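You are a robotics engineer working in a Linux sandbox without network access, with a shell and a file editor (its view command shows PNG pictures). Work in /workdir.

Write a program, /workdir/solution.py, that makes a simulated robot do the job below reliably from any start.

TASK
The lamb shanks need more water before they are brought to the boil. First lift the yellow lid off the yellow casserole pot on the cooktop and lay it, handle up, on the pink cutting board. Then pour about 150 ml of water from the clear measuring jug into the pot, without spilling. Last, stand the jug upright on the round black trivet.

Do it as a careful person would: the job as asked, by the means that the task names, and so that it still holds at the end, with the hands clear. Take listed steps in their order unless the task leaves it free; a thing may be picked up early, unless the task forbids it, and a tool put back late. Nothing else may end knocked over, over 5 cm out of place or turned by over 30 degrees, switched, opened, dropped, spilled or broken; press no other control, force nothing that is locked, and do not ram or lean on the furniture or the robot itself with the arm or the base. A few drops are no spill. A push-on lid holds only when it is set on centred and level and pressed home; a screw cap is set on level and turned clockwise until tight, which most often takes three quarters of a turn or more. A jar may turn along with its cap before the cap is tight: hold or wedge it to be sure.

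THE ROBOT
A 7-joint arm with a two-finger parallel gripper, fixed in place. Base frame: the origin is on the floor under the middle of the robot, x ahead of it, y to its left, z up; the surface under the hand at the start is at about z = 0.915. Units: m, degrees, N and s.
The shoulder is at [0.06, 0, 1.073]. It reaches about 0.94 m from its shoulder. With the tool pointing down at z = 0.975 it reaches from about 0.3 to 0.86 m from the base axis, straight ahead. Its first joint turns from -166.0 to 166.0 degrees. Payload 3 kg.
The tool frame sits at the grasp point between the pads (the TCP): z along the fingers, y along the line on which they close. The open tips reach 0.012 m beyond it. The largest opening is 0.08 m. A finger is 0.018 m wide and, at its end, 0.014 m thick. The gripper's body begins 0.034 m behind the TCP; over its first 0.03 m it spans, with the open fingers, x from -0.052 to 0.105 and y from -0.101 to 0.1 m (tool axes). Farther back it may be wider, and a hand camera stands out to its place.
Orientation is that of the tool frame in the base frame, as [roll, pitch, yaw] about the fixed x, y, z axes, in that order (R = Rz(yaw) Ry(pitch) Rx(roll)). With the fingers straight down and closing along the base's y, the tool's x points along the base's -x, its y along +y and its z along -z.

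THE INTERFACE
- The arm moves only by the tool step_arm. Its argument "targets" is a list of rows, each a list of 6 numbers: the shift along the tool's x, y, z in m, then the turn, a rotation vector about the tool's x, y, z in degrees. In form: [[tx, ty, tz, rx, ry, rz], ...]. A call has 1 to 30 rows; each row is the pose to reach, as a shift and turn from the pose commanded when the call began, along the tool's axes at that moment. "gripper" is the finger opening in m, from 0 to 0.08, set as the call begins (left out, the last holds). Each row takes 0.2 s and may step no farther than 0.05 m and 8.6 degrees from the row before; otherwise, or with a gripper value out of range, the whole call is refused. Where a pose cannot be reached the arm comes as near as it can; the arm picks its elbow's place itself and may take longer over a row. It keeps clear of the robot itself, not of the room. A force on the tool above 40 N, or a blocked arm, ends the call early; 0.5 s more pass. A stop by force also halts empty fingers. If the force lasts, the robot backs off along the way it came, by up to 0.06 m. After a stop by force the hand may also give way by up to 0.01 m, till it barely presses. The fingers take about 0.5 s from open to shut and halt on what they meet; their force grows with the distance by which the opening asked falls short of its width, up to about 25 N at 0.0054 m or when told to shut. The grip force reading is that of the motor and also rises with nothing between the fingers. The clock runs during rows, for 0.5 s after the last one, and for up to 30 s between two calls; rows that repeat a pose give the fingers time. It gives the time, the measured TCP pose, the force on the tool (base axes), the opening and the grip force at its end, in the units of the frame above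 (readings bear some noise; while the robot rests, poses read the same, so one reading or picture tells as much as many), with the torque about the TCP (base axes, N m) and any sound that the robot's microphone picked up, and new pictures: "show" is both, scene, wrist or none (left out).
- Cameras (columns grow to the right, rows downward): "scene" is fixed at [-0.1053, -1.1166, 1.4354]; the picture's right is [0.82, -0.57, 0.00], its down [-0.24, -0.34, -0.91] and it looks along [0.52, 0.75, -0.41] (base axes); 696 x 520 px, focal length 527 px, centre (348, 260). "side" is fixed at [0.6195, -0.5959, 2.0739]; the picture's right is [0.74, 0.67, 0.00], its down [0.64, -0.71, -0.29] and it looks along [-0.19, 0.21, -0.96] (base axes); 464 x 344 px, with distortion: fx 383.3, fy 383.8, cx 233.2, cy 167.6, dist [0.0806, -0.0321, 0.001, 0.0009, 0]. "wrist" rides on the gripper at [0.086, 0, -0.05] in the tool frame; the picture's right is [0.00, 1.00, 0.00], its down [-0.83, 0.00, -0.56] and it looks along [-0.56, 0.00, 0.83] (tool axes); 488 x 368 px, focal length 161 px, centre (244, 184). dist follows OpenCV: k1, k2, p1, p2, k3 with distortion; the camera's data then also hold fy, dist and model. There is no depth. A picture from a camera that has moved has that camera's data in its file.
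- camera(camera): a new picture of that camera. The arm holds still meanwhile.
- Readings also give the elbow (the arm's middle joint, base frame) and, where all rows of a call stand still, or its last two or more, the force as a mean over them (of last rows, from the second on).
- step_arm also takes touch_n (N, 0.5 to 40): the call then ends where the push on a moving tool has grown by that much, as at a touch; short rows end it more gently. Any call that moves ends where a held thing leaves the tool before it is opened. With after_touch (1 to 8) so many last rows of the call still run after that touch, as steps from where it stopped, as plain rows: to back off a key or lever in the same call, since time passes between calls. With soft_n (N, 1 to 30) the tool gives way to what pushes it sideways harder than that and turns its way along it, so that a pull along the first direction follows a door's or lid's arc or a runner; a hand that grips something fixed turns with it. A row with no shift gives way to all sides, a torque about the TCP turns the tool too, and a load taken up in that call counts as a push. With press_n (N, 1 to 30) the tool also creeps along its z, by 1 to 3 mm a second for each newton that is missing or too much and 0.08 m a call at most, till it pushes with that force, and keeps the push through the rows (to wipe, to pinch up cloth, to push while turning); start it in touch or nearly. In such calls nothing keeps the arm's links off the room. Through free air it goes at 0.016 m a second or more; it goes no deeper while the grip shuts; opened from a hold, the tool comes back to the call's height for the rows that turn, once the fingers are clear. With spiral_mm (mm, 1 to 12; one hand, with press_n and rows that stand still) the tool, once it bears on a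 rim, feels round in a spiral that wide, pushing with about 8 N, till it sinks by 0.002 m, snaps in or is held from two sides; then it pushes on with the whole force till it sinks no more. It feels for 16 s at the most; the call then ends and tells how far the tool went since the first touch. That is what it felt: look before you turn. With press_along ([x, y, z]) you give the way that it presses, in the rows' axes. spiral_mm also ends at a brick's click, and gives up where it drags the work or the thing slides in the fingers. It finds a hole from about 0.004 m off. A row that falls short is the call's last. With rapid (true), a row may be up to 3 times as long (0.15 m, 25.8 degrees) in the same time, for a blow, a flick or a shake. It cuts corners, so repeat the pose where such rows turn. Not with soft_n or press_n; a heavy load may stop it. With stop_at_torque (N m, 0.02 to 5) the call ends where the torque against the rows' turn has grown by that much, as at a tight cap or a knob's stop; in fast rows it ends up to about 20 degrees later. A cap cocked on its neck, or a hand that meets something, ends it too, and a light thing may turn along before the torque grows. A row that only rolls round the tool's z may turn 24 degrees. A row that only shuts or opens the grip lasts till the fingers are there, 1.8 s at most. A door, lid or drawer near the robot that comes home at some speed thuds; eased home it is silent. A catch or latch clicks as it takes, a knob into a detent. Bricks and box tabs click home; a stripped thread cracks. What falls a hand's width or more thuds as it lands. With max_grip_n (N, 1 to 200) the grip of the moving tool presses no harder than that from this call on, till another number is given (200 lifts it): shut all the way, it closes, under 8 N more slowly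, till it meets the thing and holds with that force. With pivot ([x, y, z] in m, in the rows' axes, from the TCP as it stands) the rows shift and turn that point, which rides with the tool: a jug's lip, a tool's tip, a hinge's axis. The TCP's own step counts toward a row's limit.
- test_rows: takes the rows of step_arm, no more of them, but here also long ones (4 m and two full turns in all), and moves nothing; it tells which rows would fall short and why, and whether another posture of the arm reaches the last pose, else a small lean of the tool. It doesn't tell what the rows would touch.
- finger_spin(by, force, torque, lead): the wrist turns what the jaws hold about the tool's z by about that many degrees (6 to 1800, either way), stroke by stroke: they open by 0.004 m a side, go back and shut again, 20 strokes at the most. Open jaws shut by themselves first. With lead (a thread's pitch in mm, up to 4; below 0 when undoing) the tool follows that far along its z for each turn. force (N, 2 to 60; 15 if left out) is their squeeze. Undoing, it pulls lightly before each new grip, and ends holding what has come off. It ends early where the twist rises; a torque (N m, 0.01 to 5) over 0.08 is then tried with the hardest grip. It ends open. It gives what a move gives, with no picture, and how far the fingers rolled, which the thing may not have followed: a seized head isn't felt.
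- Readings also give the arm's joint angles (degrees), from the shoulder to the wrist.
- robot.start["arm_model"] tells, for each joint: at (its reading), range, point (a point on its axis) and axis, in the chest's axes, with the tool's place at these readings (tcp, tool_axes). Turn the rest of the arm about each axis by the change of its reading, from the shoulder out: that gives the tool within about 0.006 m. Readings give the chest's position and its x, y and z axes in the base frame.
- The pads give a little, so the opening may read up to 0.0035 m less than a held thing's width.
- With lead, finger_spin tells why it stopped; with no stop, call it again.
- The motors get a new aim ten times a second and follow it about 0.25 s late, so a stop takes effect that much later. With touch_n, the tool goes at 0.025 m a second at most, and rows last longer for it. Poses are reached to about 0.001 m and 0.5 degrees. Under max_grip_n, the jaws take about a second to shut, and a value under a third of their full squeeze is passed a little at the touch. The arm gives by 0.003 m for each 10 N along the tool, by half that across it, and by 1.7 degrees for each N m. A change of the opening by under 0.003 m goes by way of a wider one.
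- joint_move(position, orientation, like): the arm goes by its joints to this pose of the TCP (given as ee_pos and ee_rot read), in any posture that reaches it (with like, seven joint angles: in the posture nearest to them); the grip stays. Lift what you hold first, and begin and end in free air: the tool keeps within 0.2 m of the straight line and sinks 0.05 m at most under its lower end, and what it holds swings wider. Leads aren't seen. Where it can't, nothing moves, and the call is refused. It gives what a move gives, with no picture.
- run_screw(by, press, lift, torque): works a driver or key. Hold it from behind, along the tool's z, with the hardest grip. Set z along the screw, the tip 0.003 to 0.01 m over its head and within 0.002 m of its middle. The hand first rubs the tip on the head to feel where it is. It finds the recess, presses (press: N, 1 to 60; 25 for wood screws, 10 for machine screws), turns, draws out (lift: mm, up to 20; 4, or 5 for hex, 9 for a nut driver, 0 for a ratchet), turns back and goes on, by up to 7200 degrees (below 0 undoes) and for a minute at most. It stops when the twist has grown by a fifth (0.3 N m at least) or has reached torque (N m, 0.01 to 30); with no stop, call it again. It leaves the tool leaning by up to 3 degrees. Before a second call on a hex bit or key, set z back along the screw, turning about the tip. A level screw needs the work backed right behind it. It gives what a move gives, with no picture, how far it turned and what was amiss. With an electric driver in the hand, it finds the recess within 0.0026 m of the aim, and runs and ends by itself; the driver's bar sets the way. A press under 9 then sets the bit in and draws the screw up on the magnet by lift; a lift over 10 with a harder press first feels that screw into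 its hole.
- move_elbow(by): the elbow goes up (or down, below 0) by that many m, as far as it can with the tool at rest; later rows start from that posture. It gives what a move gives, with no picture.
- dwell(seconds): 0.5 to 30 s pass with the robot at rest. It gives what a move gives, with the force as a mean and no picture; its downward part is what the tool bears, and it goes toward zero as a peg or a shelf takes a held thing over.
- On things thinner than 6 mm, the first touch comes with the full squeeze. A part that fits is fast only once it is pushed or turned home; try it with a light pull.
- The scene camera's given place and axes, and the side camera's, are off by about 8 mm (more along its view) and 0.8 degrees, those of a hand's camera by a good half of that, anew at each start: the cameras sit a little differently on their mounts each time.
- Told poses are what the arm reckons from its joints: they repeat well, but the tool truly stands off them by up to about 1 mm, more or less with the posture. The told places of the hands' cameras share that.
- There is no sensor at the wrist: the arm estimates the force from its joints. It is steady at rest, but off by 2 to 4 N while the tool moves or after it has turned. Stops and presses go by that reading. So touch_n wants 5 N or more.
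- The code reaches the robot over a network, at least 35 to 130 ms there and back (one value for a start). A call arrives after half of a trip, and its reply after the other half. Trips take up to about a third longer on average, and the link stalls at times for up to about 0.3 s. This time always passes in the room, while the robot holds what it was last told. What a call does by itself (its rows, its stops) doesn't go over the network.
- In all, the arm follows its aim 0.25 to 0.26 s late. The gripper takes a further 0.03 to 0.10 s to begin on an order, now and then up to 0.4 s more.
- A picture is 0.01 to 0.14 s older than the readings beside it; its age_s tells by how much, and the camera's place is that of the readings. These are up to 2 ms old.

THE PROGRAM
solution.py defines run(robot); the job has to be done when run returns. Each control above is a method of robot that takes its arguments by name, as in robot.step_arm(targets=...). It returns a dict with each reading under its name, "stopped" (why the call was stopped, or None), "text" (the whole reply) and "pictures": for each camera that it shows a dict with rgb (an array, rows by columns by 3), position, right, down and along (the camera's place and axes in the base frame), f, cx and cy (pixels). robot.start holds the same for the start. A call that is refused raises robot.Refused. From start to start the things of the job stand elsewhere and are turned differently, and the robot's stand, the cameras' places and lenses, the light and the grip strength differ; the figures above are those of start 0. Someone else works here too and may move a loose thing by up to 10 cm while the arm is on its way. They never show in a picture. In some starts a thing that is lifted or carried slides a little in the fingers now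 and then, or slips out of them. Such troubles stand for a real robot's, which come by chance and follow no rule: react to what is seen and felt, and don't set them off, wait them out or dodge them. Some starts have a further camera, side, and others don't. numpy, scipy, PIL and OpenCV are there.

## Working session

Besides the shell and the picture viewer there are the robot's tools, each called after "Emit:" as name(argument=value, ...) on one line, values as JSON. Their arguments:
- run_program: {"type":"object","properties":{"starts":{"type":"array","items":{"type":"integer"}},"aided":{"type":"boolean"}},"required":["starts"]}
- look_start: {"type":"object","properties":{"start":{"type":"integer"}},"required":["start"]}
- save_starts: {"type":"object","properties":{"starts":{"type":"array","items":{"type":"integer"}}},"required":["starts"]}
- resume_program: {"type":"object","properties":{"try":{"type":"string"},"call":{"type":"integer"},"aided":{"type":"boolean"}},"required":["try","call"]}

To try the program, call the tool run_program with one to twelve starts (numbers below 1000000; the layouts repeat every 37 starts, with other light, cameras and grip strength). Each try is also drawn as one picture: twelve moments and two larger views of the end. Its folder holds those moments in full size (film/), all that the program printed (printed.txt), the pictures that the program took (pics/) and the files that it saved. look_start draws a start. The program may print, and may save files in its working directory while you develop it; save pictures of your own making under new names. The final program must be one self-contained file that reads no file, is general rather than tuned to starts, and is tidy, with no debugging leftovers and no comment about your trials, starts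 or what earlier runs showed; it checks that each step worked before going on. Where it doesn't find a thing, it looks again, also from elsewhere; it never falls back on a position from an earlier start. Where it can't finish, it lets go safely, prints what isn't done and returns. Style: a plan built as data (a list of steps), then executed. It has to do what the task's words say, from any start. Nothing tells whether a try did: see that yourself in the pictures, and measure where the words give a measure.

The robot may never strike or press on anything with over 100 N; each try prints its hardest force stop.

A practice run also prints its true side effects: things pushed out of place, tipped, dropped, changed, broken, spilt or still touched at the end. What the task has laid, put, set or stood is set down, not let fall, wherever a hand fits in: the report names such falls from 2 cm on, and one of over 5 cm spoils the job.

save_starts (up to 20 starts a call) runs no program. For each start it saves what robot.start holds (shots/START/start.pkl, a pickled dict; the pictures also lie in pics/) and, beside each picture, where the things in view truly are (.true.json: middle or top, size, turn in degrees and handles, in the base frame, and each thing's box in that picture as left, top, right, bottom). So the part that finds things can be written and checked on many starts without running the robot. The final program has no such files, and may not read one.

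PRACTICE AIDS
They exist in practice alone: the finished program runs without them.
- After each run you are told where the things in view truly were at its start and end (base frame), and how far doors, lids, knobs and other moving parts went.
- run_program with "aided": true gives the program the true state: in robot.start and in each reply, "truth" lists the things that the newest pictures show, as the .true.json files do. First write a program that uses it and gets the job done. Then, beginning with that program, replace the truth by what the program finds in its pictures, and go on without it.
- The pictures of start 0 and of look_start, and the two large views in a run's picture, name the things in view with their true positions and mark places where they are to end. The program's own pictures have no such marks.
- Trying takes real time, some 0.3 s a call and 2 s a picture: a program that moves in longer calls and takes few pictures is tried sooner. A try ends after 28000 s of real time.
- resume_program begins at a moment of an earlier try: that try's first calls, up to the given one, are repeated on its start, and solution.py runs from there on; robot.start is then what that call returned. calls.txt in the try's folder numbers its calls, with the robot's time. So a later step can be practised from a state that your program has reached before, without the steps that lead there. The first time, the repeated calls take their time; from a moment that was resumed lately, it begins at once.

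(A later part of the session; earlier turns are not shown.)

```bash
cd /workdir && cat solution.py | sed -n 1,520p
```

```text
"""Lay the casserole lid on the board, pour 150 ml into the pot, stand the jug on the trivet."""

from collections import Counter, namedtuple
from itertools import combinations

import cv2
import numpy as np
from scipy import ndimage
from scipy.interpolate import PchipInterpolator
from scipy.optimize import brentq, least_squares, minimize
from scipy.spatial.transform import Rotation

UP = np.array([0.0, 0.0, 1.0])
COUNTER = 0.915
SHOULDER = np.array([0.06, 0.0, 1.073])
WRIST_BEHIND, WRIST_ASIDE, LEAST_STRETCH, FULL_STRETCH = 0.207, 0.088, 0.26, 0.71
CAMERA_PLACE, CAMERA_SLANT = np.array([0.086, 0.0, -0.05]), 34.0


# ---------------------------------------------------------------- geometry

def turn(vector):
    """Rotation matrix of a rotation vector in degrees."""
    return Rotation.from_rotvec(vector, degrees=True).as_matrix()


def rotvec(matrix):
    return Rotation.from_matrix(matrix).as_rotvec(degrees=True)


def heading(angle):
    angle = np.radians(angle)
    return np.stack([np.cos(angle), np.sin(angle), np.zeros_like(angle)], -1)


def azimuth(vector):
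    return np.degrees(np.arctan2(vector[..., 1], vector[..., 0]))


def wrap(angle, low=-180):
    return (angle - low) % 360 + low


def norm(vector):
    return np.linalg.norm(vector, axis=-1)


def unit(vector):
    return vector / np.maximum(norm(vector), 1e-9)[..., None]


def at_height(point, z):
    return np.array([point[0], point[1], z])


def apart(a, b):
    """Distance on the ground plan."""
    return norm((a - b)[..., :2])


def ramp(value, low, high):
    return np.clip((value - low) / (high - low), 0, 1)


def grid(*axes):
    return np.stack(np.meshgrid(*axes, indexing="ij"), -1).reshape(-1, len(axes)).astype(float)


class Pose:
    """A place p and a rotation R."""

    def __init__(self, p=(0, 0, 0), R=np.eye(3)):
        self.p, self.R = np.array(p, float), R

    def __mul__(self, other):
        return Pose(self(other.p), self.R @ other.R)

    def __call__(self, points):
        return np.asarray(points) @ self.R.T + self.p

    def __add__(self, shift):
        return Pose(self.p + shift, self.R)

    def inverse(self):
        return Pose(-self.p @ self.R, self.R.T)

    @property
    def yaw(self):
        return azimuth(self.R[:, 0])

    @property
    def tilt(self):
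        return np.degrees(np.arccos(np.clip(self.R[2, 2], -1, 1)))


def level(point, yaw=0.0, pitch=0.0):
    return Pose(point, turn([0, 0, yaw]) @ turn([0, pitch, 0]))


def downward(point, yaw=0.0, lean=0.0):
    """Tool pose with the fingers down, the camera toward yaw and the hand leaning that way."""
    return level(point, yaw, lean) * Pose(R=np.diag([1.0, -1.0, -1.0]))


def oval(a, b, z, power=2.0, count=48):
    """Points round a level superellipse."""
    way = heading(np.arange(count) * 360 / count)
    radius = (abs(way[:, 0] / a) ** power + abs(way[:, 1] / b) ** power) ** (-1 / power)
    return way * radius[:, None] + z * UP


# ---------------------------------------------------------------- pictures

def blur(image, sigma):
    return cv2.GaussianBlur(image.astype(np.float32), (0, 0), sigma)


def disc(radius):
    return cv2.getStructuringElement(cv2.MORPH_ELLIPSE, (2 * radius + 1, 2 * radius + 1))


def colour_cast(rgb):
    """The commonest tint of a picture's light, nearly grey parts."""
    pixels = rgb[::4, ::4].reshape(-1, 3) + 1.0
    weight = (pixels.min(1) > 70) & (pixels.max(1) < 245)
    tints, cast = np.log(pixels / pixels[:, 1:2]), np.zeros(3)
    for spread in (0.25, 0.15, 0.1, 0.07, 0.07):
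        near = weight * np.exp(-0.5 * (norm(tints - cast) / spread) ** 2)
        cast = near @ tints / (near.sum() + 1)
    return np.exp(cast)


class View:
    """A picture, its camera corrected by the mount's error, and layers made from it."""

    def __init__(self, picture, mount=np.zeros(6), cast=1.0, tool=None, opening=0.0):
        self.picture, self.tool, self.opening = picture, tool, opening
        self.centre = np.array([picture["cx"], picture["cy"]]) - 0.5
        white = float(254 / np.max(cast))
        self.rgb = np.minimum(picture["rgb"] / cast, white).astype(np.float32)
        self.correct(mount)
        red, green, blue = cv2.split(blur(self.rgb, 0.7) + 5)
        r, b, headroom = np.log(np.float32([red / green, blue / green, (white + 9) / green]))
        pinkness = (r + b) / (np.minimum(headroom, 0.4) + np.minimum(headroom, 0.2))
        enamel, glare = self.rgb @ np.float32([-0.5, 1.5, -1.0]), ramp(self.rgb.min(2) - white, -45, -15)
        self.layers = {
            "grey": self.rgb.mean(2),
            "glare": glare,
            "yellow": ramp(-b - 1.3 * r, 0.06, 0.2) * ramp(-b, 0.04, 0.14) * ramp(green, 45, 100),
            "pink": ramp(pinkness, 0.43, 0.73) * ramp(b, -0.02, 0.06) * ramp(red, 70, 130),
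            "enamel": enamel,
            "enamel or glare": enamel + 25 * glare,
            "veil": self.rgb @ np.float32([-0.79, 0.85, 0.15]),
            "aqua": self.rgb @ np.float32([-1.0, 0.85, 0.15]),
            "clear": self.clear_of_hand(),
        }

    def correct(self, mount):
        axes = np.column_stack([self.picture[key] for key in ("right", "down", "along")])
        self.pose = Pose(self.picture["position"], axes) * Pose(mount[:3], turn(mount[3:]))

    def clear_of_hand(self):
        mask = np.ones(self.rgb.shape[:2], np.float32)
        if self.tool is not None:
            finger = np.r_[grid((-0.014, 0.014), (-0.004, 0.019), (0.016,)),
                           grid((-0.016, 0.016), (0.0, 0.05), (-0.04,))] + [0, self.opening / 2, 0]
            body = grid((0.03,), (-0.5, 0.5), (-0.036, -0.06))
            for part in (finger, finger * [1, -1, 1], body):
                corners = self.project(self.tool(part)).astype(np.int32)
                cv2.fillConvexPoly(mask, cv2.convexHull(corners), 0)
        return mask

    def project(self, points):
        local = (points - self.pose.p) @ self.pose.R
        return local[..., :2] / np.maximum(local[..., 2:], 1e-3) * self.picture["f"] + self.centre

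    def onto(self, pixels, z):
        """Where the pixels' rays meet the level plane at z."""
        rays = np.c_[(pixels - self.centre) / self.picture["f"], np.ones(len(pixels))] @ self.pose.R.T
        return self.pose.p + rays * (z - self.pose.p[2]) / np.minimum(rays[:, 2:], -1e-3)

    def smooth(self, layer, sigma):
        if (layer, sigma) not in self.layers:
            self.layers[layer, sigma] = blur(self.layers[layer], sigma)
        return self.layers[layer, sigma]

    def read(self, layer, points):
        return sample(self.layers[layer], self.project(points))


def sample(image, pixels):
    """Values of an image at any array of pixels; zero outside it."""
    flat = pixels.reshape(-1, 2).astype(np.float32)
    table = np.pad(flat, ((0, 1024 - len(flat) % 1024), (0, 0))).reshape(-1, 1024, 2)
    values = cv2.remap(image, table, None, cv2.INTER_LINEAR).reshape(-1, *image.shape[2:])
    return values[:len(flat)].reshape(pixels.shape[:-1] + image.shape[2:])


def ground(centre, half, step, z=COUNTER):
    """A square map of points on a level plane."""
    line = np.arange(-half, half + step / 2, step)
    return (grid(line, line, [0]) + at_height(centre, z)).reshape(len(line), len(line), 3)


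def landmarks(view, centre):
    """Points of the counter's grain round a centre, and how each of them looks."""
    plane = ground(centre, 0.5, 0.002)
    grey = view.read("grey", plane).clip(0, 255).astype(np.uint8)
    usable = cv2.erode(np.uint8((view.read("clear", plane) > 0.9) & (grey < 150)), disc(5))
    keys, looks = cv2.SIFT_create(2000, contrastThreshold=0.01).detectAndCompute(grey, usable)
    return np.array([plane[0, 0] + 0.002 * np.array([k.pt[1] - 0.25, k.pt[0] - 0.25, 0]) for k in keys]), looks


def calibrate(views, centre, settled=()):
    """Corrects one camera's views so that they agree on the counter's grain. Gives its mount's error."""
    marks, pairs = [(view, *landmarks(view, centre)) for view in (*views, *settled)], []
    for (one, here, looks), (other, there, other_looks) in combinations(marks, 2):
        if one in views and min(len(here), len(there)) > 10:
            matches = cv2.BFMatcher(cv2.NORM_L2, True).match(looks, other_looks)
            a, b, unlike = np.array([(m.queryIdx, m.trainIdx, m.distance) for m in matches], int).T
            good = (unlike < 200) & (apart(here[a], there[b]) < (0.03 if other in views else 0.08))
            if good.sum() > 8:
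                pairs.append((one, one.project(here[a[good]]), other, other.project(there[b[good]])))

    def misfit(mount):
        for view in views:
            view.correct(mount)
        gaps = [(one.project(other.onto(b, COUNTER)) - a).ravel() for one, a, other, b in pairs]
        return np.concatenate(gaps + [mount / spread])

    spread = np.array([0.005] * 3 + [0.5] * 3)
    mount = least_squares(misfit, np.zeros(6), loss="soft_l1", f_scale=0.5, x_scale=spread).x
    for view in views:
        view.correct(mount)
        view.layers["clear"] = view.clear_of_hand()
    return mount


# ---------------------------------------------------------------- fitting shapes to pictures

def mosaic(views, plane, feature):
    """The views' mean of a feature over a plane; zero where none of them sees it."""
    seen = [view.read("clear", plane) for view in views]
    return sum(feature(view, plane) * part for view, part in zip(views, seen)) / np.maximum(sum(seen), 1)


def match(image, plane, pattern, size, angles):
    """Score and pose of the best place for pattern(x, y) in a map. A perfect match scores 1."""
    step = plane[1, 0, 0] - plane[0, 0, 0]
    patch, best = ground((0, 0), step * np.ceil(size / step), step), (-1, None)
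    for angle in angles:
        x, y, _ = np.moveaxis(patch @ turn(angle * UP), -1, 0)
        kernel = pattern(x, y)
        scores = cv2.filter2D(image, -1, kernel / abs(kernel).sum(), borderType=cv2.BORDER_CONSTANT)
        if scores.max() > best[0]:
            best = scores.max(), level(plane.reshape(-1, 3)[scores.argmax()], angle)
    return best


def evenly(path, eye, count):
    """Points along a path that look evenly spaced from the eye."""
    length = np.r_[0, np.cumsum(norm(np.diff(unit(path - eye), axis=0)))]
    marks = (np.arange(count) + 0.5) / count * length[-1]
    return np.column_stack([np.interp(marks, length, column) for column in path.T])


def outline(cloud, view, pose):
    """Points and outward normals along the silhouette of a convex cloud, in its own frame."""
    eye = pose.inverse()(view.pose.p)
    axis = unit(unit(cloud - eye).mean(0))
    flat = (cloud - eye) @ np.linalg.svd(axis[None])[2][1:].T / ((cloud - eye) @ axis)[:, None]
    hull = cv2.convexHull(flat.astype(np.float32), returnPoints=False).ravel()
    points = evenly(cloud[np.r_[hull, hull[0]]], eye, 120)
    normals = unit(np.cross(np.roll(points, 1, 0) - np.roll(points, -1, 0), points - eye))
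    return points, normals * -np.sign(normals @ axis)[:, None]


def flanks(path, view, pose, width=0.023, thickness=0.0125):
    """The same for a handle: a strap along a path in the x-z plane."""
    eye = pose.inverse()(view.pose.p)
    path = evenly(path, eye, 40)
    side = unit(np.cross(np.gradient(path, axis=0), path - eye))
    half = np.hypot(width * side[:, 1], thickness * norm(side[:, ::2]))[:, None] / 2
    return np.r_[path + half * side, path - half * side], np.r_[side, -side]


class Edge:
    """A contour of a thing across which a layer of a view falls by about the given contrast."""

    def __init__(self, view, pose, contour, layer, contrast):
        points, normals = contour
        seen = view.read("clear", pose(points)) > 0.9
        self.view, self.layer, self.contrast, self.points = view, layer, contrast, points[seen]
        self.across = unit(view.project(pose(points + 1e-4 * normals)) - view.project(pose(points)))[seen]

    def support(self, places, turns, width):
        pixels = self.view.project(self.points @ np.swapaxes(turns, -1, -2) + places[..., None, :])
        image = self.view.smooth(self.layer, 0.7 * width)
        fall = sample(image, pixels - width * self.across) - sample(image, pixels + width * self.across)
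        return fall / self.contrast / (1 + abs(fall / self.contrast))


def support(edges, places, turns, width=1.5):
    """How well the pictures bear the edges out, from -1 to 1, for one pose or many."""
    each = np.concatenate([edge.support(places, turns, width) for edge in edges], -1)
    return each.sum(-1) / (each.shape[-1] + 20)


def refine(edges_of, pose, freedoms, widths=(4, 2.5, 1.5)):
    """Score and pose of the nearest best fit. A freedom is a small shift and turn, in base axes."""
    probes = 0.5 * np.r_[np.zeros((1, 6)), freedoms, -freedoms]

    def loss(x):
        changes = x @ freedoms + probes
        scores = -100 * support(edges, pose.p + changes[:, :3], turn(changes[:, 3:]) @ pose.R, width)
        return scores[0], np.subtract(*scores[1:].reshape(2, -1))

    for width in widths:
        edges = edges_of(pose)
        change = minimize(loss, np.zeros(len(freedoms)), jac=True, method="L-BFGS-B",
                          bounds=[(-12, 12)] * len(freedoms), options={"maxfun": 30, "maxls": 6}).x @ freedoms
        pose = Pose(pose.p + change[:3], turn(change[3:]) @ pose.R)
    return support(edges_of(pose), pose.p, pose.R), pose


FREE = np.diag([0.001] * 3 + [0.6] * 3)
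UPRIGHT = FREE[[0, 1, 2, 5]]


# ---------------------------------------------------------------- the things

def strap(corners):
    """A smooth path in the x-z plane through (x, z) corners."""
    corners = np.array([(x, 0, z) for x, z in corners])
    length = np.r_[0, np.cumsum(norm(np.diff(corners, axis=0)))]
    return PchipInterpolator(length, corners)(np.linspace(0, length[-1], 80))


# The lid's frame sits in the middle of its handle, x along the bar.
LID_HEIGHT = 0.068
LID_RIM = oval(0.139, 0.102, -LID_HEIGHT, 3.2)
LID_BODY = np.r_[LID_RIM, LID_RIM + 0.024 * UP, LID_RIM * [0.6, 0.6, 0.5]]
LID_HANDLE = strap([(-0.072, -0.017), (-0.06, -0.0055), (-0.04, -0.002), (0, 0),
                    (0.04, -0.002), (0.06, -0.0055), (0.072, -0.017)])

# The jug's frame sits in the middle of its foot, x toward the spout.
JUG_HEIGHT, JUG_FOOT, JUG_FLARE, JUG_WALL = 0.145, 0.05, 0.069, 0.003
JUG_BORE, JUG_FLOOR, JUG_SPOUT = 0.052, 0.0099, 0.061
JUG_LIP = np.array([0.071, 0.0, JUG_HEIGHT])
JUG_BODY = np.r_[oval(JUG_FOOT, JUG_FOOT, 0), oval(0.06, 0.06, JUG_HEIGHT),
                 oval(0.012, 0.012, 0) + JUG_LIP - [0.012, 0, 0]]
JUG_HANDLE = strap([(-0.062, 0.133), (-0.078, 0.1317), (-0.09, 0.125), (-0.0944, 0.111),
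                    (-0.0946, 0.08), (-0.0933, 0.034)])

BOARD_HALF, BOARD_TOP = np.array([0.125, 0.085]), COUNTER + 0.014
TRIVET_RADIUS, TRIVET_PITCH, TRIVET_TOP = 0.09, 0.0205, COUNTER + 0.018
POT_HEIGHT = 0.11
POT_BODY = np.r_[oval(0.142, 0.104, POT_HEIGHT, 3), oval(0.119, 0.086, 0.008, 3)]
POT_MOUTH = oval(0.13, 0.094, POT_HEIGHT, 3, 96)


def balanced(plus, minus):
    return plus / plus.sum() - minus / minus.sum()


def detail(image, size, contrast):
    """From -1 where a map is darker than its surroundings to 1 where it is lighter."""
    return np.tanh((blur(image, 0.8) - blur(image, size)) / contrast)


def find_patch(view, layer, z):
    """Roughly where the largest patch of a colour within reach lies, or None."""
    plane = ground(SHOULDER, 1.1, 0.005, z)
    patch = (view.read(layer, plane) * view.read("clear", plane) > 0.6) & (apart(plane, SHOULDER) < 1.1)
    labels, _ = ndimage.label(cv2.morphologyEx(patch.astype(np.uint8), cv2.MORPH_OPEN, disc(2)))
    sizes = np.bincount(labels.ravel(), minlength=2)[1:]
    return plane[labels == sizes.argmax() + 1].mean(0) if sizes.max() > 500 else None


def find_board(views, near, half):
    """Pink speaks for the board and bare counter against it; what covers it says nothing."""
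    def feature(view, plane):
        pink = view.read("pink", plane)
        lid = cv2.morphologyEx(view.read("yellow", plane), cv2.MORPH_CLOSE, disc(12))
        return pink - (1 - pink) * (1 - lid) * ramp(view.read("grey", plane), 110, 80)

    def pattern(x, y):
        return 1.0 * ((abs(x) < BOARD_HALF[0]) & (abs(y) < BOARD_HALF[1]))

    plane = ground(near, half, 0.003, BOARD_TOP)
    return match(mosaic(views, plane, feature), plane, pattern, 0.16, np.arange(1, 180, 3))


def find_trivet(views, near, half):
    def pattern(x, y):
        radius = np.hypot(x, y)
        slats = np.cos(2 * np.pi * y / TRIVET_PITCH) * (radius < 0.08)
        return slats + (abs(radius - 0.083) < 0.003) - 0.7 * (abs(radius - 0.075) < 0.004)

    plane = ground(near, half, 0.0025, TRIVET_TOP)
    stripes = mosaic(views, plane, lambda view, points: detail(view.read("grey", points), 4, 3))
    return match(stripes, plane, pattern, TRIVET_RADIUS, np.arange(0, 180, 4))


def find_pot(views, near, half):
    """Tries the pot's outline at many places and turns, then fits the best of them."""
    def edges(pot):
        return ([Edge(view, pot, outline(POT_BODY, view, pot), "enamel", 20) for view in views]
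                + [Edge(view, pot, (POT_MOUTH, unit(POT_MOUTH * [1, 1, 0])), "grey", -40) for view in views])

    def best_place(pot):
        scores = support(edges(pot), places, pot.R, 4)
        return scores.max(), Pose(places[scores.argmax()], pot.R)

    places = ground(near, half, 0.008).reshape(-1, 3)
    _, pose = best_of(best_place(level(at_height(near, COUNTER), yaw)) for yaw in range(0, 180, 10))
    return refine(edges, pose, FREE[[0, 1, 5]])


def lid_edges(views, lid):
    return ([Edge(view, lid, flanks(LID_HANDLE, view, lid), "grey", -60) for view in views]
            + [Edge(view, lid, outline(LID_BODY, view, lid), "enamel or glare", 20) for view in views])


def fit_lid(views, pose, widths=(4, 2.5, 1.5)):
    return refine(lambda lid: lid_edges(views, lid), pose, FREE, widths)


def find_lid(views, near, half):
    """Looks at several heights for a dark bar on yellow or on glare, then fits the whole lid."""
    def feature(view, plane):
        light = np.maximum(view.read("yellow", plane), 0.8 * view.read("glare", plane))
        return light - (1 - light) * ramp(view.read("grey", plane), 200, 140)

    def pattern(x, y):
        return balanced((abs(x) < 0.1) & (abs(y) < 0.035) & ((abs(x) > 0.08) | (abs(y) > 0.016)),
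                        (abs(x) < 0.06) & (abs(y) < 0.009))

    planes = [ground(near, half, 0.004, z) for z in COUNTER + np.arange(0.065, 0.2, 0.012)]
    guesses = [match(mosaic(views, plane, feature), plane, pattern, 0.11, np.arange(0, 180, 6))
               for plane in planes]
    return best_of(fit_lid(views, pose, (8, 5, 3, 1.5)) for _, pose in sorted(guesses, key=score_of)[-3:])


def score_of(finding):
    return finding[0]


def best_of(findings):
    return max(findings, key=score_of)


def body_edges(views, jug):
    return [Edge(view, jug, outline(JUG_BODY, view, jug), "veil", 2) for view in views]


def jug_edges(views, jug):
    return body_edges(views, jug) + [Edge(view, jug, flanks(JUG_HANDLE, view, jug), "veil", 2) for view in views]


def water_edges(views, jug, millilitres):
    """The far half of the water line, which stays level if the jug leans a little."""
    height = JUG_FLOOR + millilitres / (1e6 * np.pi * JUG_BORE ** 2)
    radius, edges = JUG_FOOT - JUG_WALL + JUG_FLARE * height, []
    for view in views:
        way = heading(azimuth(jug.inverse()(view.pose.p)) + np.linspace(100, 260, 60))
        line = radius * way + np.outer(height - radius * way @ jug.R[2] / jug.R[2, 2], UP)
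        edges.append(Edge(view, jug, (line, way), "aqua", 3))
    return edges


def find_water(views, jug):
    """Score and millilitres of the water in the jug."""
    return best_of((support(water_edges(views, jug, amount), jug.p, jug.R), amount) for amount in range(0, 800, 3))


def fit_jug(views, pose, freedoms=FREE[:2], widths=(4, 2.5, 1.5)):
    return refine(lambda jug: jug_edges(views, jug), pose, freedoms, widths)


def glassy(view, plane):
    """Glass lays a bluish veil over the dark, reddish counter."""
    veil, grey = blur(view.read("veil", plane), 1), blur(view.read("grey", plane), 1)
    return ramp(veil / (grey + 10), 0.12, 0.23) * ramp(grey, 35, 55) * ramp(grey, 170, 130)


def find_jug(views, near, half):
    """Fits the body where it is expected and to each round glassy patch, then turns the best to fit the handle.

    The jug is taken to lean only where that fits clearly better.
    """
    def pattern(x, y):
        return balanced(np.hypot(x, y) < 0.046, abs(np.hypot(x, y) - 0.075) < 0.012)

    def fit_body(pose, freedoms):
        return refine(lambda jug: body_edges(views, jug), pose, freedoms, (6, 4, 2.5, 1.5))

    def fit_whole(body, freedoms):
        turned = (body * level((0, 0, 0), yaw) for yaw in range(0, 360, 4))
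        _, pose = best_of((support(jug_edges(views, jug), jug.p, jug.R, 2.5), jug) for jug in turned)
        return fit_jug(views, pose, freedoms, (2.5, 1.5))

    plane, places = ground(near, half, 0.003, near[2] + 0.02), [near]
    bluish = mosaic(views, plane, glassy) * (apart(plane, SHOULDER) > 0.2) * (apart(plane, SHOULDER) < 0.95)
    for _ in range(6):
        _, patch = match(bluish, plane, pattern, 0.09, [0])
        bluish[apart(plane, patch.p) < 0.05] *= 0.3
        places.append(patch.p)
    bodies = (fit_body(level(at_height(place, z)), FREE[:2]) for place in places for z in (COUNTER, TRIVET_TOP))
    score, upright = fit_whole(best_of(bodies)[1], UPRIGHT)
    leans = (Pose(at_height(upright.p, COUNTER + 0.06), turn(10 * heading(angle))) * Pose(-0.05 * UP)
             for angle in range(0, 360, 60))
    leaning = fit_whole(best_of(fit_body(pose, FREE[:5]) for pose in leans)[1], FREE)
    return leaning if score_of(leaning) > max(score + 0.08, 0.45) else (score, upright)


def find_slip(view, grip, edges_of):
    """Score and pose of a held thing, which can slide down between the pads and swing about them."""
    across = view.tool.R[:, 1]
    downhill = unit(across * across[2] - UP)
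```

```bash
cd /workdir && sed -n 520,900p solution.py
```

```text
    downhill = unit(across * across[2] - UP)
    poses = (view.tool * level((0, 0, 0), 0, angle) * grip.inverse() + slide * downhill
             for slide, angle in grid(np.arange(-0.006, 0.041, 0.002), range(-12, 13, 2)))
    return best_of((support(edges_of([view], pose), pose.p, pose.R, 2.5), pose) for pose in poses)


class Room:
    """How far each spot round the board lies from anything that stands on the counter.

    Bare counter is where the views show the same grain on the counter's plane.
    """

    STEP, GLARE_AREA = 0.004, 0.005

    def __init__(self, views, board):
        plane = ground(board.p, 0.36, self.STEP)
        greys = [view.read("grey", plane) for view in views]
        grains = [detail(grey, 3, 6) for grey in greys]
        shown = [ramp(blur(view.read("clear", plane) * (grey < 150), 3), 0.5, 1)
                 for view, grey in zip(views, greys)]
        agreed, compared = 0, 0.002
        for i, j in combinations(range(len(views)), 2):
            a, b = grains[i], grains[j]
            weight = shown[i] * shown[j] * apart(views[i].pose.p, views[j].pose.p)
            agreed += weight * blur(a * b, 3) / np.sqrt(blur(a * a, 3) * blur(b * b, 3) + 0.002)
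            compared += weight
        warm = mosaic(views, plane, lambda view, points: np.float32(view.read("enamel", points) > 8))
        bare = np.uint8((agreed > 0.65 * compared) & (warm < 0.8) & (mosaic(views, plane, glassy) < 0.4))
        self.corner = plane[0, 0]
        bare[(abs(board.inverse()(plane)[..., :2]) < BOARD_HALF + self.STEP).all(-1)] = 1
        bare = cv2.morphologyEx(bare, cv2.MORPH_OPEN, disc(2))
        blots, _ = ndimage.label(1 - cv2.morphologyEx(bare, cv2.MORPH_CLOSE, disc(6)))
        bare = (blots == 0) | (np.bincount(blots.ravel())[blots] * self.STEP ** 2 < self.GLARE_AREA)
        self.gaps = np.float32(ndimage.distance_transform_edt(bare, self.STEP)
                               - ndimage.distance_transform_edt(~bare, self.STEP))

    def cells(self, points):
        return (points - self.corner)[..., 1::-1] / self.STEP

    def gap(self, points):
        return sample(self.gaps, self.cells(points))


# ---------------------------------------------------------------- the arm

class Trouble(Exception):
    """A step did not work out."""


# What a fit may raise when a picture holds too little of its thing.
FAILED_FITS = (ValueError, LookupError, cv2.error)


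def posture(tool):
    """The wrist's distance from the shoulder, and the last joint's twist from mid range."""
    shoulder = tool.inverse()(SHOULDER) + [0, 0, WRIST_BEHIND]
    return np.hypot(norm(shoulder[:2]) - WRIST_ASIDE, shoulder[2]), wrap(azimuth(shoulder) - 45)


def strain(tool):
    """A cost that grows toward the limits of reach and twist, and steeply beyond them."""
    stretch, twist = posture(tool)
    return (30 * max(0, stretch - FULL_STRETCH + 0.03) + 2000 * max(0, stretch - FULL_STRETCH)
            + 100 * max(0, LEAST_STRETCH - stretch) + 0.03 * max(0, abs(twist) - 125) + max(0, abs(twist) - 152))


def bearing(point):
    return azimuth(point - SHOULDER)


def around(distance, angle, z):
    """The point at that distance and bearing from the shoulder."""
    return at_height(SHOULDER + distance * heading(angle), z)


def within_reach(tool):
    """The pose, drawn toward the shoulder as far as need be."""
    inward = -0.002 * heading(bearing(tool.p))
    for _ in range(200):
        if posture(tool)[0] <= FULL_STRETCH:
            break
        tool = tool + inward
    return tool


def divide(curve, step, step_degrees):
    """Poses along curve(t), for t up to 1, that lie no farther apart than the steps."""
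    times = np.linspace(0, 1, 21)
    poses = [curve(t) for t in times]
    rows = np.cumsum([0] + [max(norm(b.p - a.p) / step, norm(rotvec(a.R.T @ b.R)) / step_degrees, 1e-6)
                            for a, b in zip(poses, poses[1:])])
    return [curve(t) for t in np.interp(np.linspace(0, rows[-1], int(rows[-1]) + 2), rows, times)[1:]]


def straight(start, goal):
    spin = rotvec(start.R.T @ goal.R)
    return lambda t: Pose(start.p + t * (goal.p - start.p), start.R @ turn(t * spin))


def swing(start, goal, grip, tuck=0.0):
    """A curve round the shoulder, drawn in midway by tuck, that keeps the last joint in range."""
    def polar(tool):
        thing = tool * grip.inverse()
        side, tilt = bearing(thing.p), unit(np.cross(thing.R[2], UP)) * thing.tilt
        return np.r_[apart(thing.p, SHOULDER), side, thing.p[2], tilt, azimuth(thing.R @ turn(tilt)[0]) - side]

    def curve(t):
        x = first + t * (last - first)
        place = around(x[0] - 4 * tuck * t * (1 - t), x[1], x[2])
        return within_reach(level(place, x[1] + x[6]) * Pose(R=turn(x[3:6])) * grip)

    first, last = polar(start), polar(goal)
    twist = posture(goal)[1] - posture(start)[1]
    last[6] = first[6] + twist + wrap(last[6] - first[6] - twist)
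    return curve


def viewpoint(eye, twist, gaze):
    """Tool pose with the hand camera at eye, looking gaze degrees from straight down.

    With no twist it looks away from the robot.
    """
    tool = downward(eye, bearing(eye) + 180 + twist, gaze - CAMERA_SLANT)
    return within_reach(tool * Pose(-CAMERA_PLACE))


class Arm:
    """The robot's controls, in terms of poses in the base frame."""

    def __init__(self, robot):
        self.robot, self.mounts = robot, {"wrist": np.zeros(6), "scene": np.zeros(6)}
        self.casts = {name: colour_cast(robot.camera(camera=name)["pictures"][name]["rgb"]) for name in self.mounts}
        self.note(robot.start)

    def note(self, reply):
        self.reply, self.opening = reply, reply["width"]
        self.tool = Pose(reply["ee_pos"], Rotation.from_euler("xyz", reply["ee_rot"], degrees=True).as_matrix())
        self.load = -reply.get("mean force", reply["wrist_force"])[2]

    def call(self, control, **arguments):
        try:
            self.note(getattr(self.robot, control)(**arguments))
        except self.robot.Refused as refusal:
            raise Trouble(str(refusal)) from refusal

    def follow(self, poses, **options):
        """Goes through the poses. Tells whether a touch that was asked for ended the way."""
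        for first in range(0, len(poses), 30):
            shifts = [self.tool.inverse() * pose for pose in poses[first:first + 30]]
            rows = [np.r_[shift.p, rotvec(shift.R)].tolist() for shift in shifts]
            self.call("step_arm", targets=rows, **options)
            stop = self.reply["stopped"]
            if stop and "touch_n" in options and "force" in stop:
                return True
            if stop or any(key.startswith("out of reach") for key in self.reply):
                raise Trouble(stop or "a pose is out of reach")
        return False

    def move(self, goal, step=0.02, step_degrees=4, rest=0, **options):
        poses = divide(straight(self.tool, goal), step, step_degrees)
        return self.follow(poses + poses[-1:] * rest, **options)

    def swing(self, goal, grip=downward((0, 0, 0)), tuck=0.0, speed=1.0, **options):
        poses = divide(swing(self.tool, goal, grip, tuck), 0.04 * speed, 7.5 * speed)
        self.follow(poses + poses[-1:] * 2, **options)

    def unwind(self, limit):
        """Undoes, high above the counter, a twist of the first and third joints against each other."""
        joints, side = self.reply["joint angles"], bearing(self.tool.p)
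        if abs(joints[2]) > limit:
            twist = np.clip(posture(self.tool)[1], -90, 90)
            self.swing(downward(around(0.47, side, COUNTER + 0.34), side + 225 + twist))
            like = [float(side), 0, 0, *self.reply["joint angles"][3:]]
            self.call("joint_move", position=self.reply["ee_pos"], orientation=self.reply["ee_rot"], like=like)

    def fingers(self, opening):
        self.follow([self.tool] * 3, gripper=opening)

    def withdraw(self):
        """Draws the fingers back, leaning toward the shoulder if reach is short."""
        goal = self.tool * Pose(-0.055 * UP)
        for _ in range(15):
            if posture(goal)[0] > FULL_STRETCH:
                goal = Pose(goal.p, turn(heading(bearing(goal.p) - 90)) @ goal.R)
        self.move(goal, 0.01)

    def look(self, camera="wrist"):
        picture = self.robot.camera(camera=camera)["pictures"][camera]
        tool = self.tool if camera == "wrist" else None
        return View(picture, self.mounts[camera], self.casts[camera], tool, self.opening)

    def look_from(self, eye, twist, gaze):
        self.unwind(110)
        self.swing(viewpoint(eye, twist, gaze), gripper=0.08)
        return self.look()

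    def look_at(self, point, height, twist, gaze):
        back = height * np.tan(np.radians(gaze)) * heading(bearing(point) + 180 + twist)
        return self.look_from(point + back + height * UP, twist, gaze)


# ---------------------------------------------------------------- choosing grips, places and ways

def cheapest(choices):
    """The one of least cost among (cost, choice) pairs."""
    choices = list(choices)
    if not choices:
        raise Trouble("there is no place for it")
    return min(choices, key=score_of)[1]


def lid_places(board, room, failed):
    """Costs and poses of the lid on the board: near its middle, well borne and clear of other things."""
    offsets = np.arange(-0.04, 0.041, 0.01)
    for x, y, yaw in grid(offsets, offsets, range(0, 360, 10)):
        lid = board * level((x, y, LID_HEIGHT), yaw)
        rim = lid(LID_RIM)
        borne = np.flatnonzero((abs(board.inverse()(rim)[:, :2]) < BOARD_HALF - 0.006).all(1)) / len(rim)
        if np.hypot(x, y) < 0.043 and len(borne) > 2 and np.diff(np.r_[borne, borne[0] + 1]).max() < 0.4:
            gap = room.gap(rim).min()
            tried = sum(norm(other(LID_RIM) - rim[0]).min() < 0.015 for other in failed)
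            yield (30 * np.hypot(x, y) + 5 / len(borne) + 2 * tried
                   + 15 * max(0, 0.04 - gap) + 200 * max(0, 0.015 - gap)), lid


def lid_place(places, grip):
    return min(((cost + strain(lid * grip + 0.04 * UP), lid) for cost, lid in places), key=score_of)


def lid_grips(lid, places):
    """Costs of gripping the handle either way round, with the hand leaning along it."""
    for lean in range(-35, 31, 5):
        grip = downward(-0.0115 * UP, 0, lean)
        cost = lid_place(places, grip)[0] + max(0.04 * lean, -0.015 * lean)
        for way in (lid, lid * level((0, 0, 0), 180)):
            yield cost + strain(way * grip + 0.02 * UP), (way, grip)


def wall_grip(side):
    """A pinch of the jug's flared wall on one side of the handle, with the camera over the handle."""
    angle = 180 - 32 * side
    wall = Pose(0.0568 * heading(angle) + 0.117 * UP, turn(4 * heading(angle + 90)))
    return wall * downward((0, 0, 0), angle + 90 * side)


# Only the first of these keeps the wrist well inside its range while the jug is tilted.
POURING_GRIP, TURNING_GRIP = wall_grip(1), wall_grip(-1)


def tipped(jug, grip, lean):
    """The jug tipped on the edge of its foot, away from the pinched side, or toward it if lean is negative."""
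    away = -unit(at_height(grip.p, 0))
    edge = np.sign(lean) * JUG_FOOT * away
    return jug * Pose(edge, turn(lean * np.cross(UP, away))) * Pose(-edge)


def hanging(jug, grip):
    """The jug tipped, as far as reach allows, so that it hangs nearly under the pinch.

    Its weight then does not pry the fingers apart, and it does not rock if it slides.
    """
    poses = (tipped(jug, grip, lean) for lean in range(27, 0, -1))
    return next((pose for pose in poses if strain(pose * grip) < 1.5), jug)


def jug_turns(jug, obstacles):
    """Costs of turning the jug on the spot so that both grips suit it and its handle stands free."""
    for angle in range(-170, 181, 10):
        turned = jug * level((0, 0, 0), angle)
        crowding = sum(ramp(apart(turned(JUG_HANDLE[-1]), point), 0.22, 0.12) for point in obstacles)
        yield strain(turned * POURING_GRIP) + strain(turned * TURNING_GRIP) + 2 * crowding + 0.002 * abs(angle), turned


def jug_places(trivet, grip, tool):
    """Costs and poses of the jug on the trivet. Far off, the near edge of its foot may come down first."""
    for offset, yaw, lean in grid(np.arange(0, 0.036, 0.005), range(0, 360, 10), (0, -2, -4)):
        jug = tipped(level(trivet.p - offset * heading(bearing(trivet.p)), yaw), grip, lean)
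        twist = posture(jug * grip)[1] - posture(tool)[1]
        yield strain(jug * grip + 0.02 * UP) + 40 * offset - 0.2 * lean + 0.002 * abs(twist), jug


def detours(start, goal, grip, obstacles):
    """Costs of tucking a swing in, so that the held thing passes the obstacles at a distance."""
    for tuck in np.arange(0, 0.25, 0.03):
        curve = swing(start, goal, grip, tuck)
        path = np.array([(curve(t) * grip.inverse()).p for t in np.linspace(0, 1, 25)])
        yield 0.01 * tuck + sum(ramp(apart(path, point), 0.29, 0) ** 2 for point in obstacles).sum(), tuck


def tilt_that_leaves(millilitres):
    """The jug's tilt at which that much water stays below its spout."""
    def held(tilt):
        depth = np.arange(0.0005, JUG_HEIGHT - JUG_FLOOR, 0.001)
        chord = np.clip((JUG_SPOUT - depth / np.tan(np.radians(tilt))) / JUG_BORE, -1, 1)
        return 1e3 * JUG_BORE ** 2 * (np.arccos(chord) - chord * np.sqrt(1 - chord ** 2)).sum()

    return brentq(lambda tilt: held(tilt) - max(millilitres, 5), 1, 90)


def pouring(pot, tilt, back=0.0):
    """The jug tilted along the pot, its foot above the rim and its lip so far short of the middle."""
    side = bearing(pot.p)
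    yaw = side + 180 + np.clip((pot.yaw - side) % 180, 45, 90) - 10 * ramp(apart(pot.p, SHOULDER), 0.72, 0.82)
    height = POT_HEIGHT + 0.025 + JUG_HEIGHT * np.cos(np.radians(tilt + 8))
    return level(pot.p - back * heading(side) + height * UP, yaw, tilt) * Pose(-JUG_LIP)


# ---------------------------------------------------------------- the job

AMOUNT, TOLERANCE = 150, 30
SURVEY_HEIGHT, CLEAR_HEIGHT = COUNTER + 0.405, COUNTER + 0.23
LID_CARRY, JUG_CARRY = COUNTER + 0.26, COUNTER + 0.042

# A finder's score must pass sure. The thing is looked at from that height and gaze, once for each twist.
Thing = namedtuple("Thing", "name finder sure height gaze twists")
LID = Thing("lid", find_lid, 0.33, 0.21, 30, (50, -40))
POT = Thing("pot", find_pot, 0.28, 0.38, 20, (-25, 25))
JUG = Thing("jug", find_jug, 0.42, 0.29, 22, (-60, 60, 170))
BOARD = Thing("board", find_board, 0.4, 0.36, 20, (0, 40))
TRIVET = Thing("trivet", find_trivet, 0.52, 0.3, 20, (0,))


class Job:
    """What is known of the things, and the actions that the plan is made of."""

    def __init__(self, robot):
        self.arm, self.poses, self.views = Arm(robot), {}, []
        self.room, self.failed_places = None, []
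        self.held, self.grip, self.first_grip, self.trail, self.regrips = None, None, None, [], Counter()
        self.fillings, self.water, self.pours = [], None, 0

    # Looking

    def spot(self, thing, colour, z):
        """A rough place from the fixed camera, or else from the hand camera in several places."""
        place = find_patch(self.arm.look("scene"), colour, z)
        for angle in bearing(self.arm.tool.p) + np.array([0, -30, -60, 30, 60]):
            if place is None:
                place = find_patch(self.arm.look_from(around(0.45, angle, SURVEY_HEIGHT), 0, 25), colour, z)
        if place is None:
            raise Trouble(f"the {thing.name} is not to be seen")
        self.poses[thing] = Pose(place)

    def sweep(self):
        """Views of the counter round the board, on to the side away from the pot."""
        board = self.poses[BOARD].p
        away, far = np.sign(bearing(board) - bearing(self.poses[POT].p)), apart(board, SHOULDER)
        stations = [(0.5, -8, -30, 15), (0.36, 5, 40, 10), (0.5, 30, 100, 10),
                    (0.68, 25, 170, 5), (far - 0.1, 8, 140, 5), (far - 0.18, -4, 60, 20)]
        return [self.arm.look_from(around(distance, bearing(board) + away * angle, SURVEY_HEIGHT), twist, gaze)
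                for distance, angle, twist, gaze in stations]

    def search(self, thing, views):
        """Takes the likeliest place of a thing in wide views."""
        middle, half = np.mean([view.pose.p for view in views], 0), 0.6
        if thing is POT:
            middle, half = self.poses[POT].p, 0.2
        score, pose = thing.finder(views, at_height(middle, COUNTER), half)
        if score > 0.7 * thing.sure or thing not in self.poses:
            self.poses[thing] = pose

    def locate(self, thing):
        """Measures a thing from close by. Where it isn't, searches the counter and looks from other sides."""
        for count, turned in enumerate((0, -20, 15, -35)):
            near = self.poses[thing].p
            self.views = [self.arm.look_at(near, thing.height, twist + turned, thing.gaze) for twist in thing.twists]
            score, pose = thing.finder(self.views, near, 0.15 if thing is POT else 0.26)
            if score > thing.sure:
                self.poses[thing] = pose
                if apart(pose.p, near) < 0.07:
                    return pose
            elif count % 2 == 0:
                self.search(thing, self.sweep())
        raise Trouble(f"the {thing.name} is not to be seen")

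    def has_moved(self, thing):
        """Whether the fixed camera shows the thing in a new place, which is then noted."""
        known = self.poses[thing]
        score, pose = thing.finder([self.arm.look("scene")], known.p, 0.13 if thing is POT else 0.28)
        turned = thing is BOARD and abs(wrap(2 * (pose.yaw - known.yaw))) > 30
        moved = score > thing.sure and (apart(pose.p, known.p) > 0.02 or turned)
```

```bash
cd /workdir && sed -n 900,1220p solution.py
```

```text
        moved = score > thing.sure and (apart(pose.p, known.p) > 0.02 or turned)
        if moved:
            self.poses[thing] = pose
        return moved

    def gauge(self, views, jug):
        score, water = find_water(views, jug)
        if score > 0.25:
            self.water = water
            if not self.pours:
                self.fillings.append((score, water))
        elif self.water is None:
            raise Trouble("the water line is not to be seen")

    def filling(self):
        """What the jug held at first, by the clearest reading."""
        return best_of(self.fillings)[1]

    def poured_enough(self, tolerance=TOLERANCE):
        """Each pour to the right tilt makes a low reading likelier to be the gauge's fault."""
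        return self.filling() - self.water > AMOUNT - tolerance * np.sqrt(self.pours)

    # Handling

    def in_hand(self):
        return self.arm.tool * self.grip.inverse()

    def slung(self, pose):
        """Where the tool is when it carries the held thing at a pose."""
        if self.held is JUG and pose.tilt < 10:
            pose = hanging(pose, self.grip)
        return within_reach(pose * self.grip)

    def holds(self):
        return 0.0012 < self.arm.opening < 0.027 or self.arm.load > 9

    def obstacles(self):
        return SHOULDER, self.poses[POT].p, self.poses[LID].p

    def take(self, thing, pose, grip, opening, fit, slack):
        """Grips a thing and lifts it free, after a last look to see that it is still there."""
        arm, goal = self.arm, pose * grip
        arm.unwind(30)
        arm.swing(within_reach(goal * Pose(-0.09 * UP)))
        arm.move(within_reach(goal * Pose(-0.055 * UP)), rest=2, gripper=opening)
        score, seen = fit([arm.look()], pose)
        if score < 0.6 * thing.sure or (abs(pose.inverse()(seen.p)) > slack).any():
            raise Trouble(f"the {thing.name} is no longer where it was")
        if arm.move(goal, 0.005, rest=1, touch_n=9) and norm(arm.tool.p - goal.p) > 0.005:
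            raise Trouble("the fingers met something on the way")
        self.held, self.grip, self.first_grip, self.trail = thing, grip, grip, [pose, pose + 0.042 * UP]
        arm.fingers(0)
        for lifted in (pose + 0.008 * UP, self.trail[1]):
            arm.swing(self.slung(lifted), grip, speed=0.3)
        self.check_grip()

    def check_grip(self, regrip=True):
        """Notes how the thing sits in the fingers now, and asks for a fresh grip if it has slid far.

        A jug whose outline fits nowhere is taken to hang by the fingertips.
        """
        def filled_jug_edges(views, jug):
            return jug_edges(views, jug) + 2 * water_edges(views, jug, self.water)

        if not self.holds():
            raise Trouble(f"the {self.held.name} is not in the fingers")
        score, seen = find_slip(self.arm.look(), self.first_grip, lid_edges if self.held is LID else filled_jug_edges)
        if score < (0.22 if self.held is JUG else 0.3):
            seen = self.arm.tool * self.first_grip.inverse() + (-0.03 if self.held is JUG else 0) * UP
        slip = (seen * self.first_grip).inverse() * self.arm.tool
        extent = max(norm(slip.p) / 0.011, norm(rotvec(slip.R)) / 5)
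        self.grip = self.first_grip * slip if extent > 0.6 else self.first_grip
        if extent > 1 and regrip and self.regrips[self.held] < 4:
            self.regrips[self.held] += 1
            raise Trouble(f"the {self.held.name} has slid in the fingers")

    def convey(self, pose):
        """Takes the held thing to a pose; the jug, which goes low, is kept away from the pot and the lid."""
        goal, tuck = self.slung(pose), 0
        if self.held is JUG and max(pose.tilt, self.in_hand().tilt) < 40:
            tuck = cheapest(detours(self.arm.tool, goal, self.grip, self.obstacles()))
        self.arm.swing(goal, self.grip, tuck, 0.6)
        if not self.holds():
            raise Trouble(f"the {self.held.name} is not in the fingers")

    def carry(self, *poses):
        for pose in poses:
            self.trail.append(pose)
            self.convey(pose)

    def retrace(self, count):
        for _ in range(count):
            self.trail.pop()
            self.convey(self.trail[-1])

    def lower(self, pose):
        """Lowers the held thing, righting it low down, till something bears it. Tells how far above the pose."""
        arm, goal, slung = self.arm, pose * self.grip, self.slung(pose)
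        touch, gap = (14, 0.025) if self.held is LID else (7, 0.012)
        touched = arm.follow(divide(swing(arm.tool, slung + gap * UP, self.grip), 0.005, 2), touch_n=touch)
        if self.held is JUG:
            arm.swing(goal + (arm.tool.p - slung.p) * UP, self.grip, speed=0.3)
        if not touched:
            arm.move(goal + -0.04 * UP, 0.003, touch_n=touch)
        if arm.tool.p[2] > goal.p[2] + 0.005:
            arm.move(Pose(at_height(arm.tool.p, goal.p[2] - 0.04), arm.tool.R), 0.003, touch_n=touch)
        return arm.tool.p[2] - goal.p[2]

    def release(self):
        self.poses[self.held] = self.in_hand()
        openings, self.held = (0.07,) if self.held is LID else (0.01, 0.018, 0.034), None
        for opening in openings:
            self.arm.fingers(opening)
        self.arm.withdraw()

    def put(self, pose):
        self.check_grip(regrip=False)
        if self.lower(pose) > 0.025:
            raise Trouble(f"something is in the way of the {self.held.name}")
        self.release()

    def put_back(self):
        if self.held and self.holds():
            self.retrace(len(self.trail) - 2)
            self.put(self.trail[0])

    def put_down(self):
        if self.held:
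            there = self.in_hand()
            below = level(at_height(there.p, COUNTER + LID_HEIGHT * (self.held is LID)), there.yaw)
            if self.holds():
                try:
                    self.lower(below)
                finally:
                    self.release()
            else:
                self.poses[self.held], self.held = below, None
                self.rise()

    def rise(self):
        if self.arm.tool.p[2] < CLEAR_HEIGHT:
            self.arm.move(within_reach(Pose(at_height(self.arm.tool.p, CLEAR_HEIGHT), self.arm.tool.R)), 0.01)

    def let_go(self):
        """Puts a held thing back the way it came, or else down where it is, and draws the hand away."""
        for step in RETREAT:
            attempt(step, self)

    # The steps

    def duck(self):
        self.arm.move(Pose(at_height(self.arm.tool.p, COUNTER + 0.32), self.arm.tool.R))

    def survey(self):
        self.spot(LID, "yellow", COUNTER + 0.12)
        self.spot(BOARD, "pink", BOARD_TOP)
        self.poses[POT] = Pose(at_height(self.poses[LID].p, COUNTER))
        scene, views = self.arm.look("scene"), self.sweep()
        middle = np.mean([view.pose.p for view in views], 0)
        self.arm.mounts = {"wrist": calibrate(views, middle), "scene": calibrate([scene], middle, views)}
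        for thing in (JUG, TRIVET):
            self.search(thing, views)
        score, self.poses[BOARD] = find_board(views, self.poses[BOARD].p, 0.35)
        if score < 0.85:
            self.locate(BOARD)
            views = self.sweep()
        self.room = Room(views, self.poses[BOARD])

    def places_for_lid(self):
        return list(lid_places(self.poses[BOARD], self.room, self.failed_places))

    def pick_up_lid(self):
        lid, grip = cheapest(lid_grips(self.locate(LID), self.places_for_lid()))
        self.take(LID, lid, grip, 0.04, fit_lid, (0.02, 0.007, 0.008))

    def lay_lid(self):
        lid, board = self.in_hand(), self.poses[BOARD].p
        lane = min(apart(lid.p, SHOULDER), apart(board, SHOULDER), 0.7) - 0.08
        self.carry(level(at_height(lid.p, LID_CARRY), lid.yaw),
                   level(around(lane, bearing(lid.p), LID_CARRY), lid.yaw))
        for _ in range(3):
            self.has_moved(BOARD)
            _, goal = lid_place(self.places_for_lid(), self.grip)
            self.carry(level(around(lane, bearing(goal.p), LID_CARRY), goal.yaw),
                       level(at_height(goal.p, LID_CARRY), goal.yaw))
            if not self.has_moved(BOARD):
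                self.failed_places.append(goal)
                return self.put(goal)
            self.retrace(1)
        raise Trouble("the board does not stay put")

    def check_lid(self):
        lid = self.locate(LID)
        offset = abs(self.poses[BOARD].inverse()(lid.p) - LID_HEIGHT * UP)
        if lid.tilt > 3.5 or (offset > np.r_[0.7 * BOARD_HALF, 0.007]).any():
            raise Trouble("it does not lie flat on the board")

    def find_pot_and_trivet(self):
        self.locate(POT)
        self.locate(TRIVET)

    def inspect_jug(self):
        jug = self.locate(JUG)
        self.gauge(self.views, jug)
        return jug

    def pick_up_jug(self):
        jug = self.inspect_jug()
        if strain(jug * POURING_GRIP) > 0.7 + strain(jug * TURNING_GRIP):
            self.take(JUG, jug, TURNING_GRIP, 0.028, fit_jug, 0.006)
            turned = cheapest(jug_turns(jug, self.obstacles()))
            self.carry(turned + 0.04 * UP)
            self.put(turned)
            jug = self.inspect_jug()
        self.take(JUG, jug, POURING_GRIP, 0.028, fit_jug, 0.006)

    def bring_over_pot(self, tilt):
        """Stops in front of the pot, where the jug can be stood if need be, then tilts it and moves in."""
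        for _ in range(3):
            pot = self.poses[POT]
            stop = level(pot.p - 0.27 * heading(bearing(pot.p)), pouring(pot, 0).yaw)
            self.carry(level(at_height(stop.p, JUG_CARRY), stop.yaw))
            self.trail = [stop, self.trail[-1]]
            self.check_grip()
            self.carry(pouring(pot, tilt, 0.24), pouring(pot, tilt))
            if not self.has_moved(POT):
                return pot
            self.retrace(2)
        raise Trouble("the pot does not stay put")

    def pour(self):
        if self.poured_enough():
            return
        rest = self.filling() - AMOUNT
        first, last = tilt_that_leaves(self.filling()), tilt_that_leaves(rest) + 0.6 * self.pours
        pot = self.bring_over_pot(first - 6)
        tilts = np.r_[np.arange(first - 4, first, 2), np.arange(first, last, 0.5), [last] * 15,
                      np.linspace(last, first - 6, 9)]
        way = [within_reach(pouring(pot, tilt) * self.grip) for tilt in tilts]
        if apart((way[2] * self.grip.inverse())(JUG_LIP), pot.p) > 0.06:
            raise Trouble("the pot is out of reach")
        self.pours, self.water = self.pours + 1, rest
        self.arm.follow(way)
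        self.retrace(2)
        self.check_grip()
        self.gauge([self.arm.look()], self.in_hand())
        if not self.poured_enough(2 * TOLERANCE):
            raise Trouble("too little water has left the jug")

    def stand_jug(self):
        for _ in range(3):
            self.has_moved(TRIVET)
            goal = cheapest(jug_places(self.poses[TRIVET], self.grip, self.arm.tool))
            short = goal.p + 0.17 * unit(at_height(SHOULDER - goal.p, 0)) * ramp(apart(goal.p, SHOULDER), 0.35, 0.52)
            self.carry(level(at_height(short, JUG_CARRY), goal.yaw))
            self.check_grip(regrip=False)
            if not self.has_moved(TRIVET):
                self.carry(goal + (JUG_CARRY - TRIVET_TOP) * UP)
                if not self.has_moved(TRIVET):
                    return self.put(goal)
        raise Trouble("the trivet does not stay put")

    def check_jug(self):
        jug = self.inspect_jug()
        if apart(jug.p, self.poses[TRIVET].p) > 0.05 or abs(jug.p[2] - TRIVET_TOP) > 0.009 or jug.tilt > 5:
            raise Trouble("it does not stand on the trivet")
        if not self.poured_enough():
            raise Trouble("too little water has left the jug")
        print(f"Poured about {self.filling() - self.water:.0f} ml.")

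    def clear_away(self):
        self.arm.swing(viewpoint(around(0.42, bearing(self.arm.tool.p), SURVEY_HEIGHT), 60, 25))


# After trouble, the plan is taken up again so many steps back.
Step = namedtuple("Step", "aim action back", defaults=[0])
PLAN = [
    Step("come down clear of the hood", Job.duck),
    Step("look over the counter", Job.survey),
    Step("lift the lid off the pot", Job.pick_up_lid),
    Step("lay the lid on the board", Job.lay_lid, back=1),
    Step("make sure of the lid", Job.check_lid, back=2),
    Step("find the open pot and the trivet", Job.find_pot_and_trivet),
    Step("pick up the jug", Job.pick_up_jug),
    Step("pour the water into the pot", Job.pour, back=1),
    Step("stand the jug on the trivet", Job.stand_jug, back=2),
    Step("make sure of the jug and the amount", Job.check_jug, back=3),
    Step("take the hand clear", Job.clear_away),
]
RETREAT = [
    Step("put it back", Job.put_back),
    Step("put it down", Job.put_down),
    Step("draw the hand away", Job.rise),
]


def attempt(step, job):
    """Carries a step out and tells whether it worked."""
    try:
        step.action(job)
    except (Trouble, *FAILED_FITS) as trouble:
        print(f"Could not {step.aim}: {trouble}")
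        return False
    return True


def run(robot):
    job, index, setbacks = Job(robot), 0, Counter()
    while index < len(PLAN):
        step = PLAN[index]
        if attempt(step, job):
            index += 1
            continue
        job.let_go()
        setbacks[step] += 1
        if setbacks[step] > 5:
            print("Not done:", "; ".join(left.aim for left in PLAN[index:]))
            return
        index -= step.back
    print("Done.")
```

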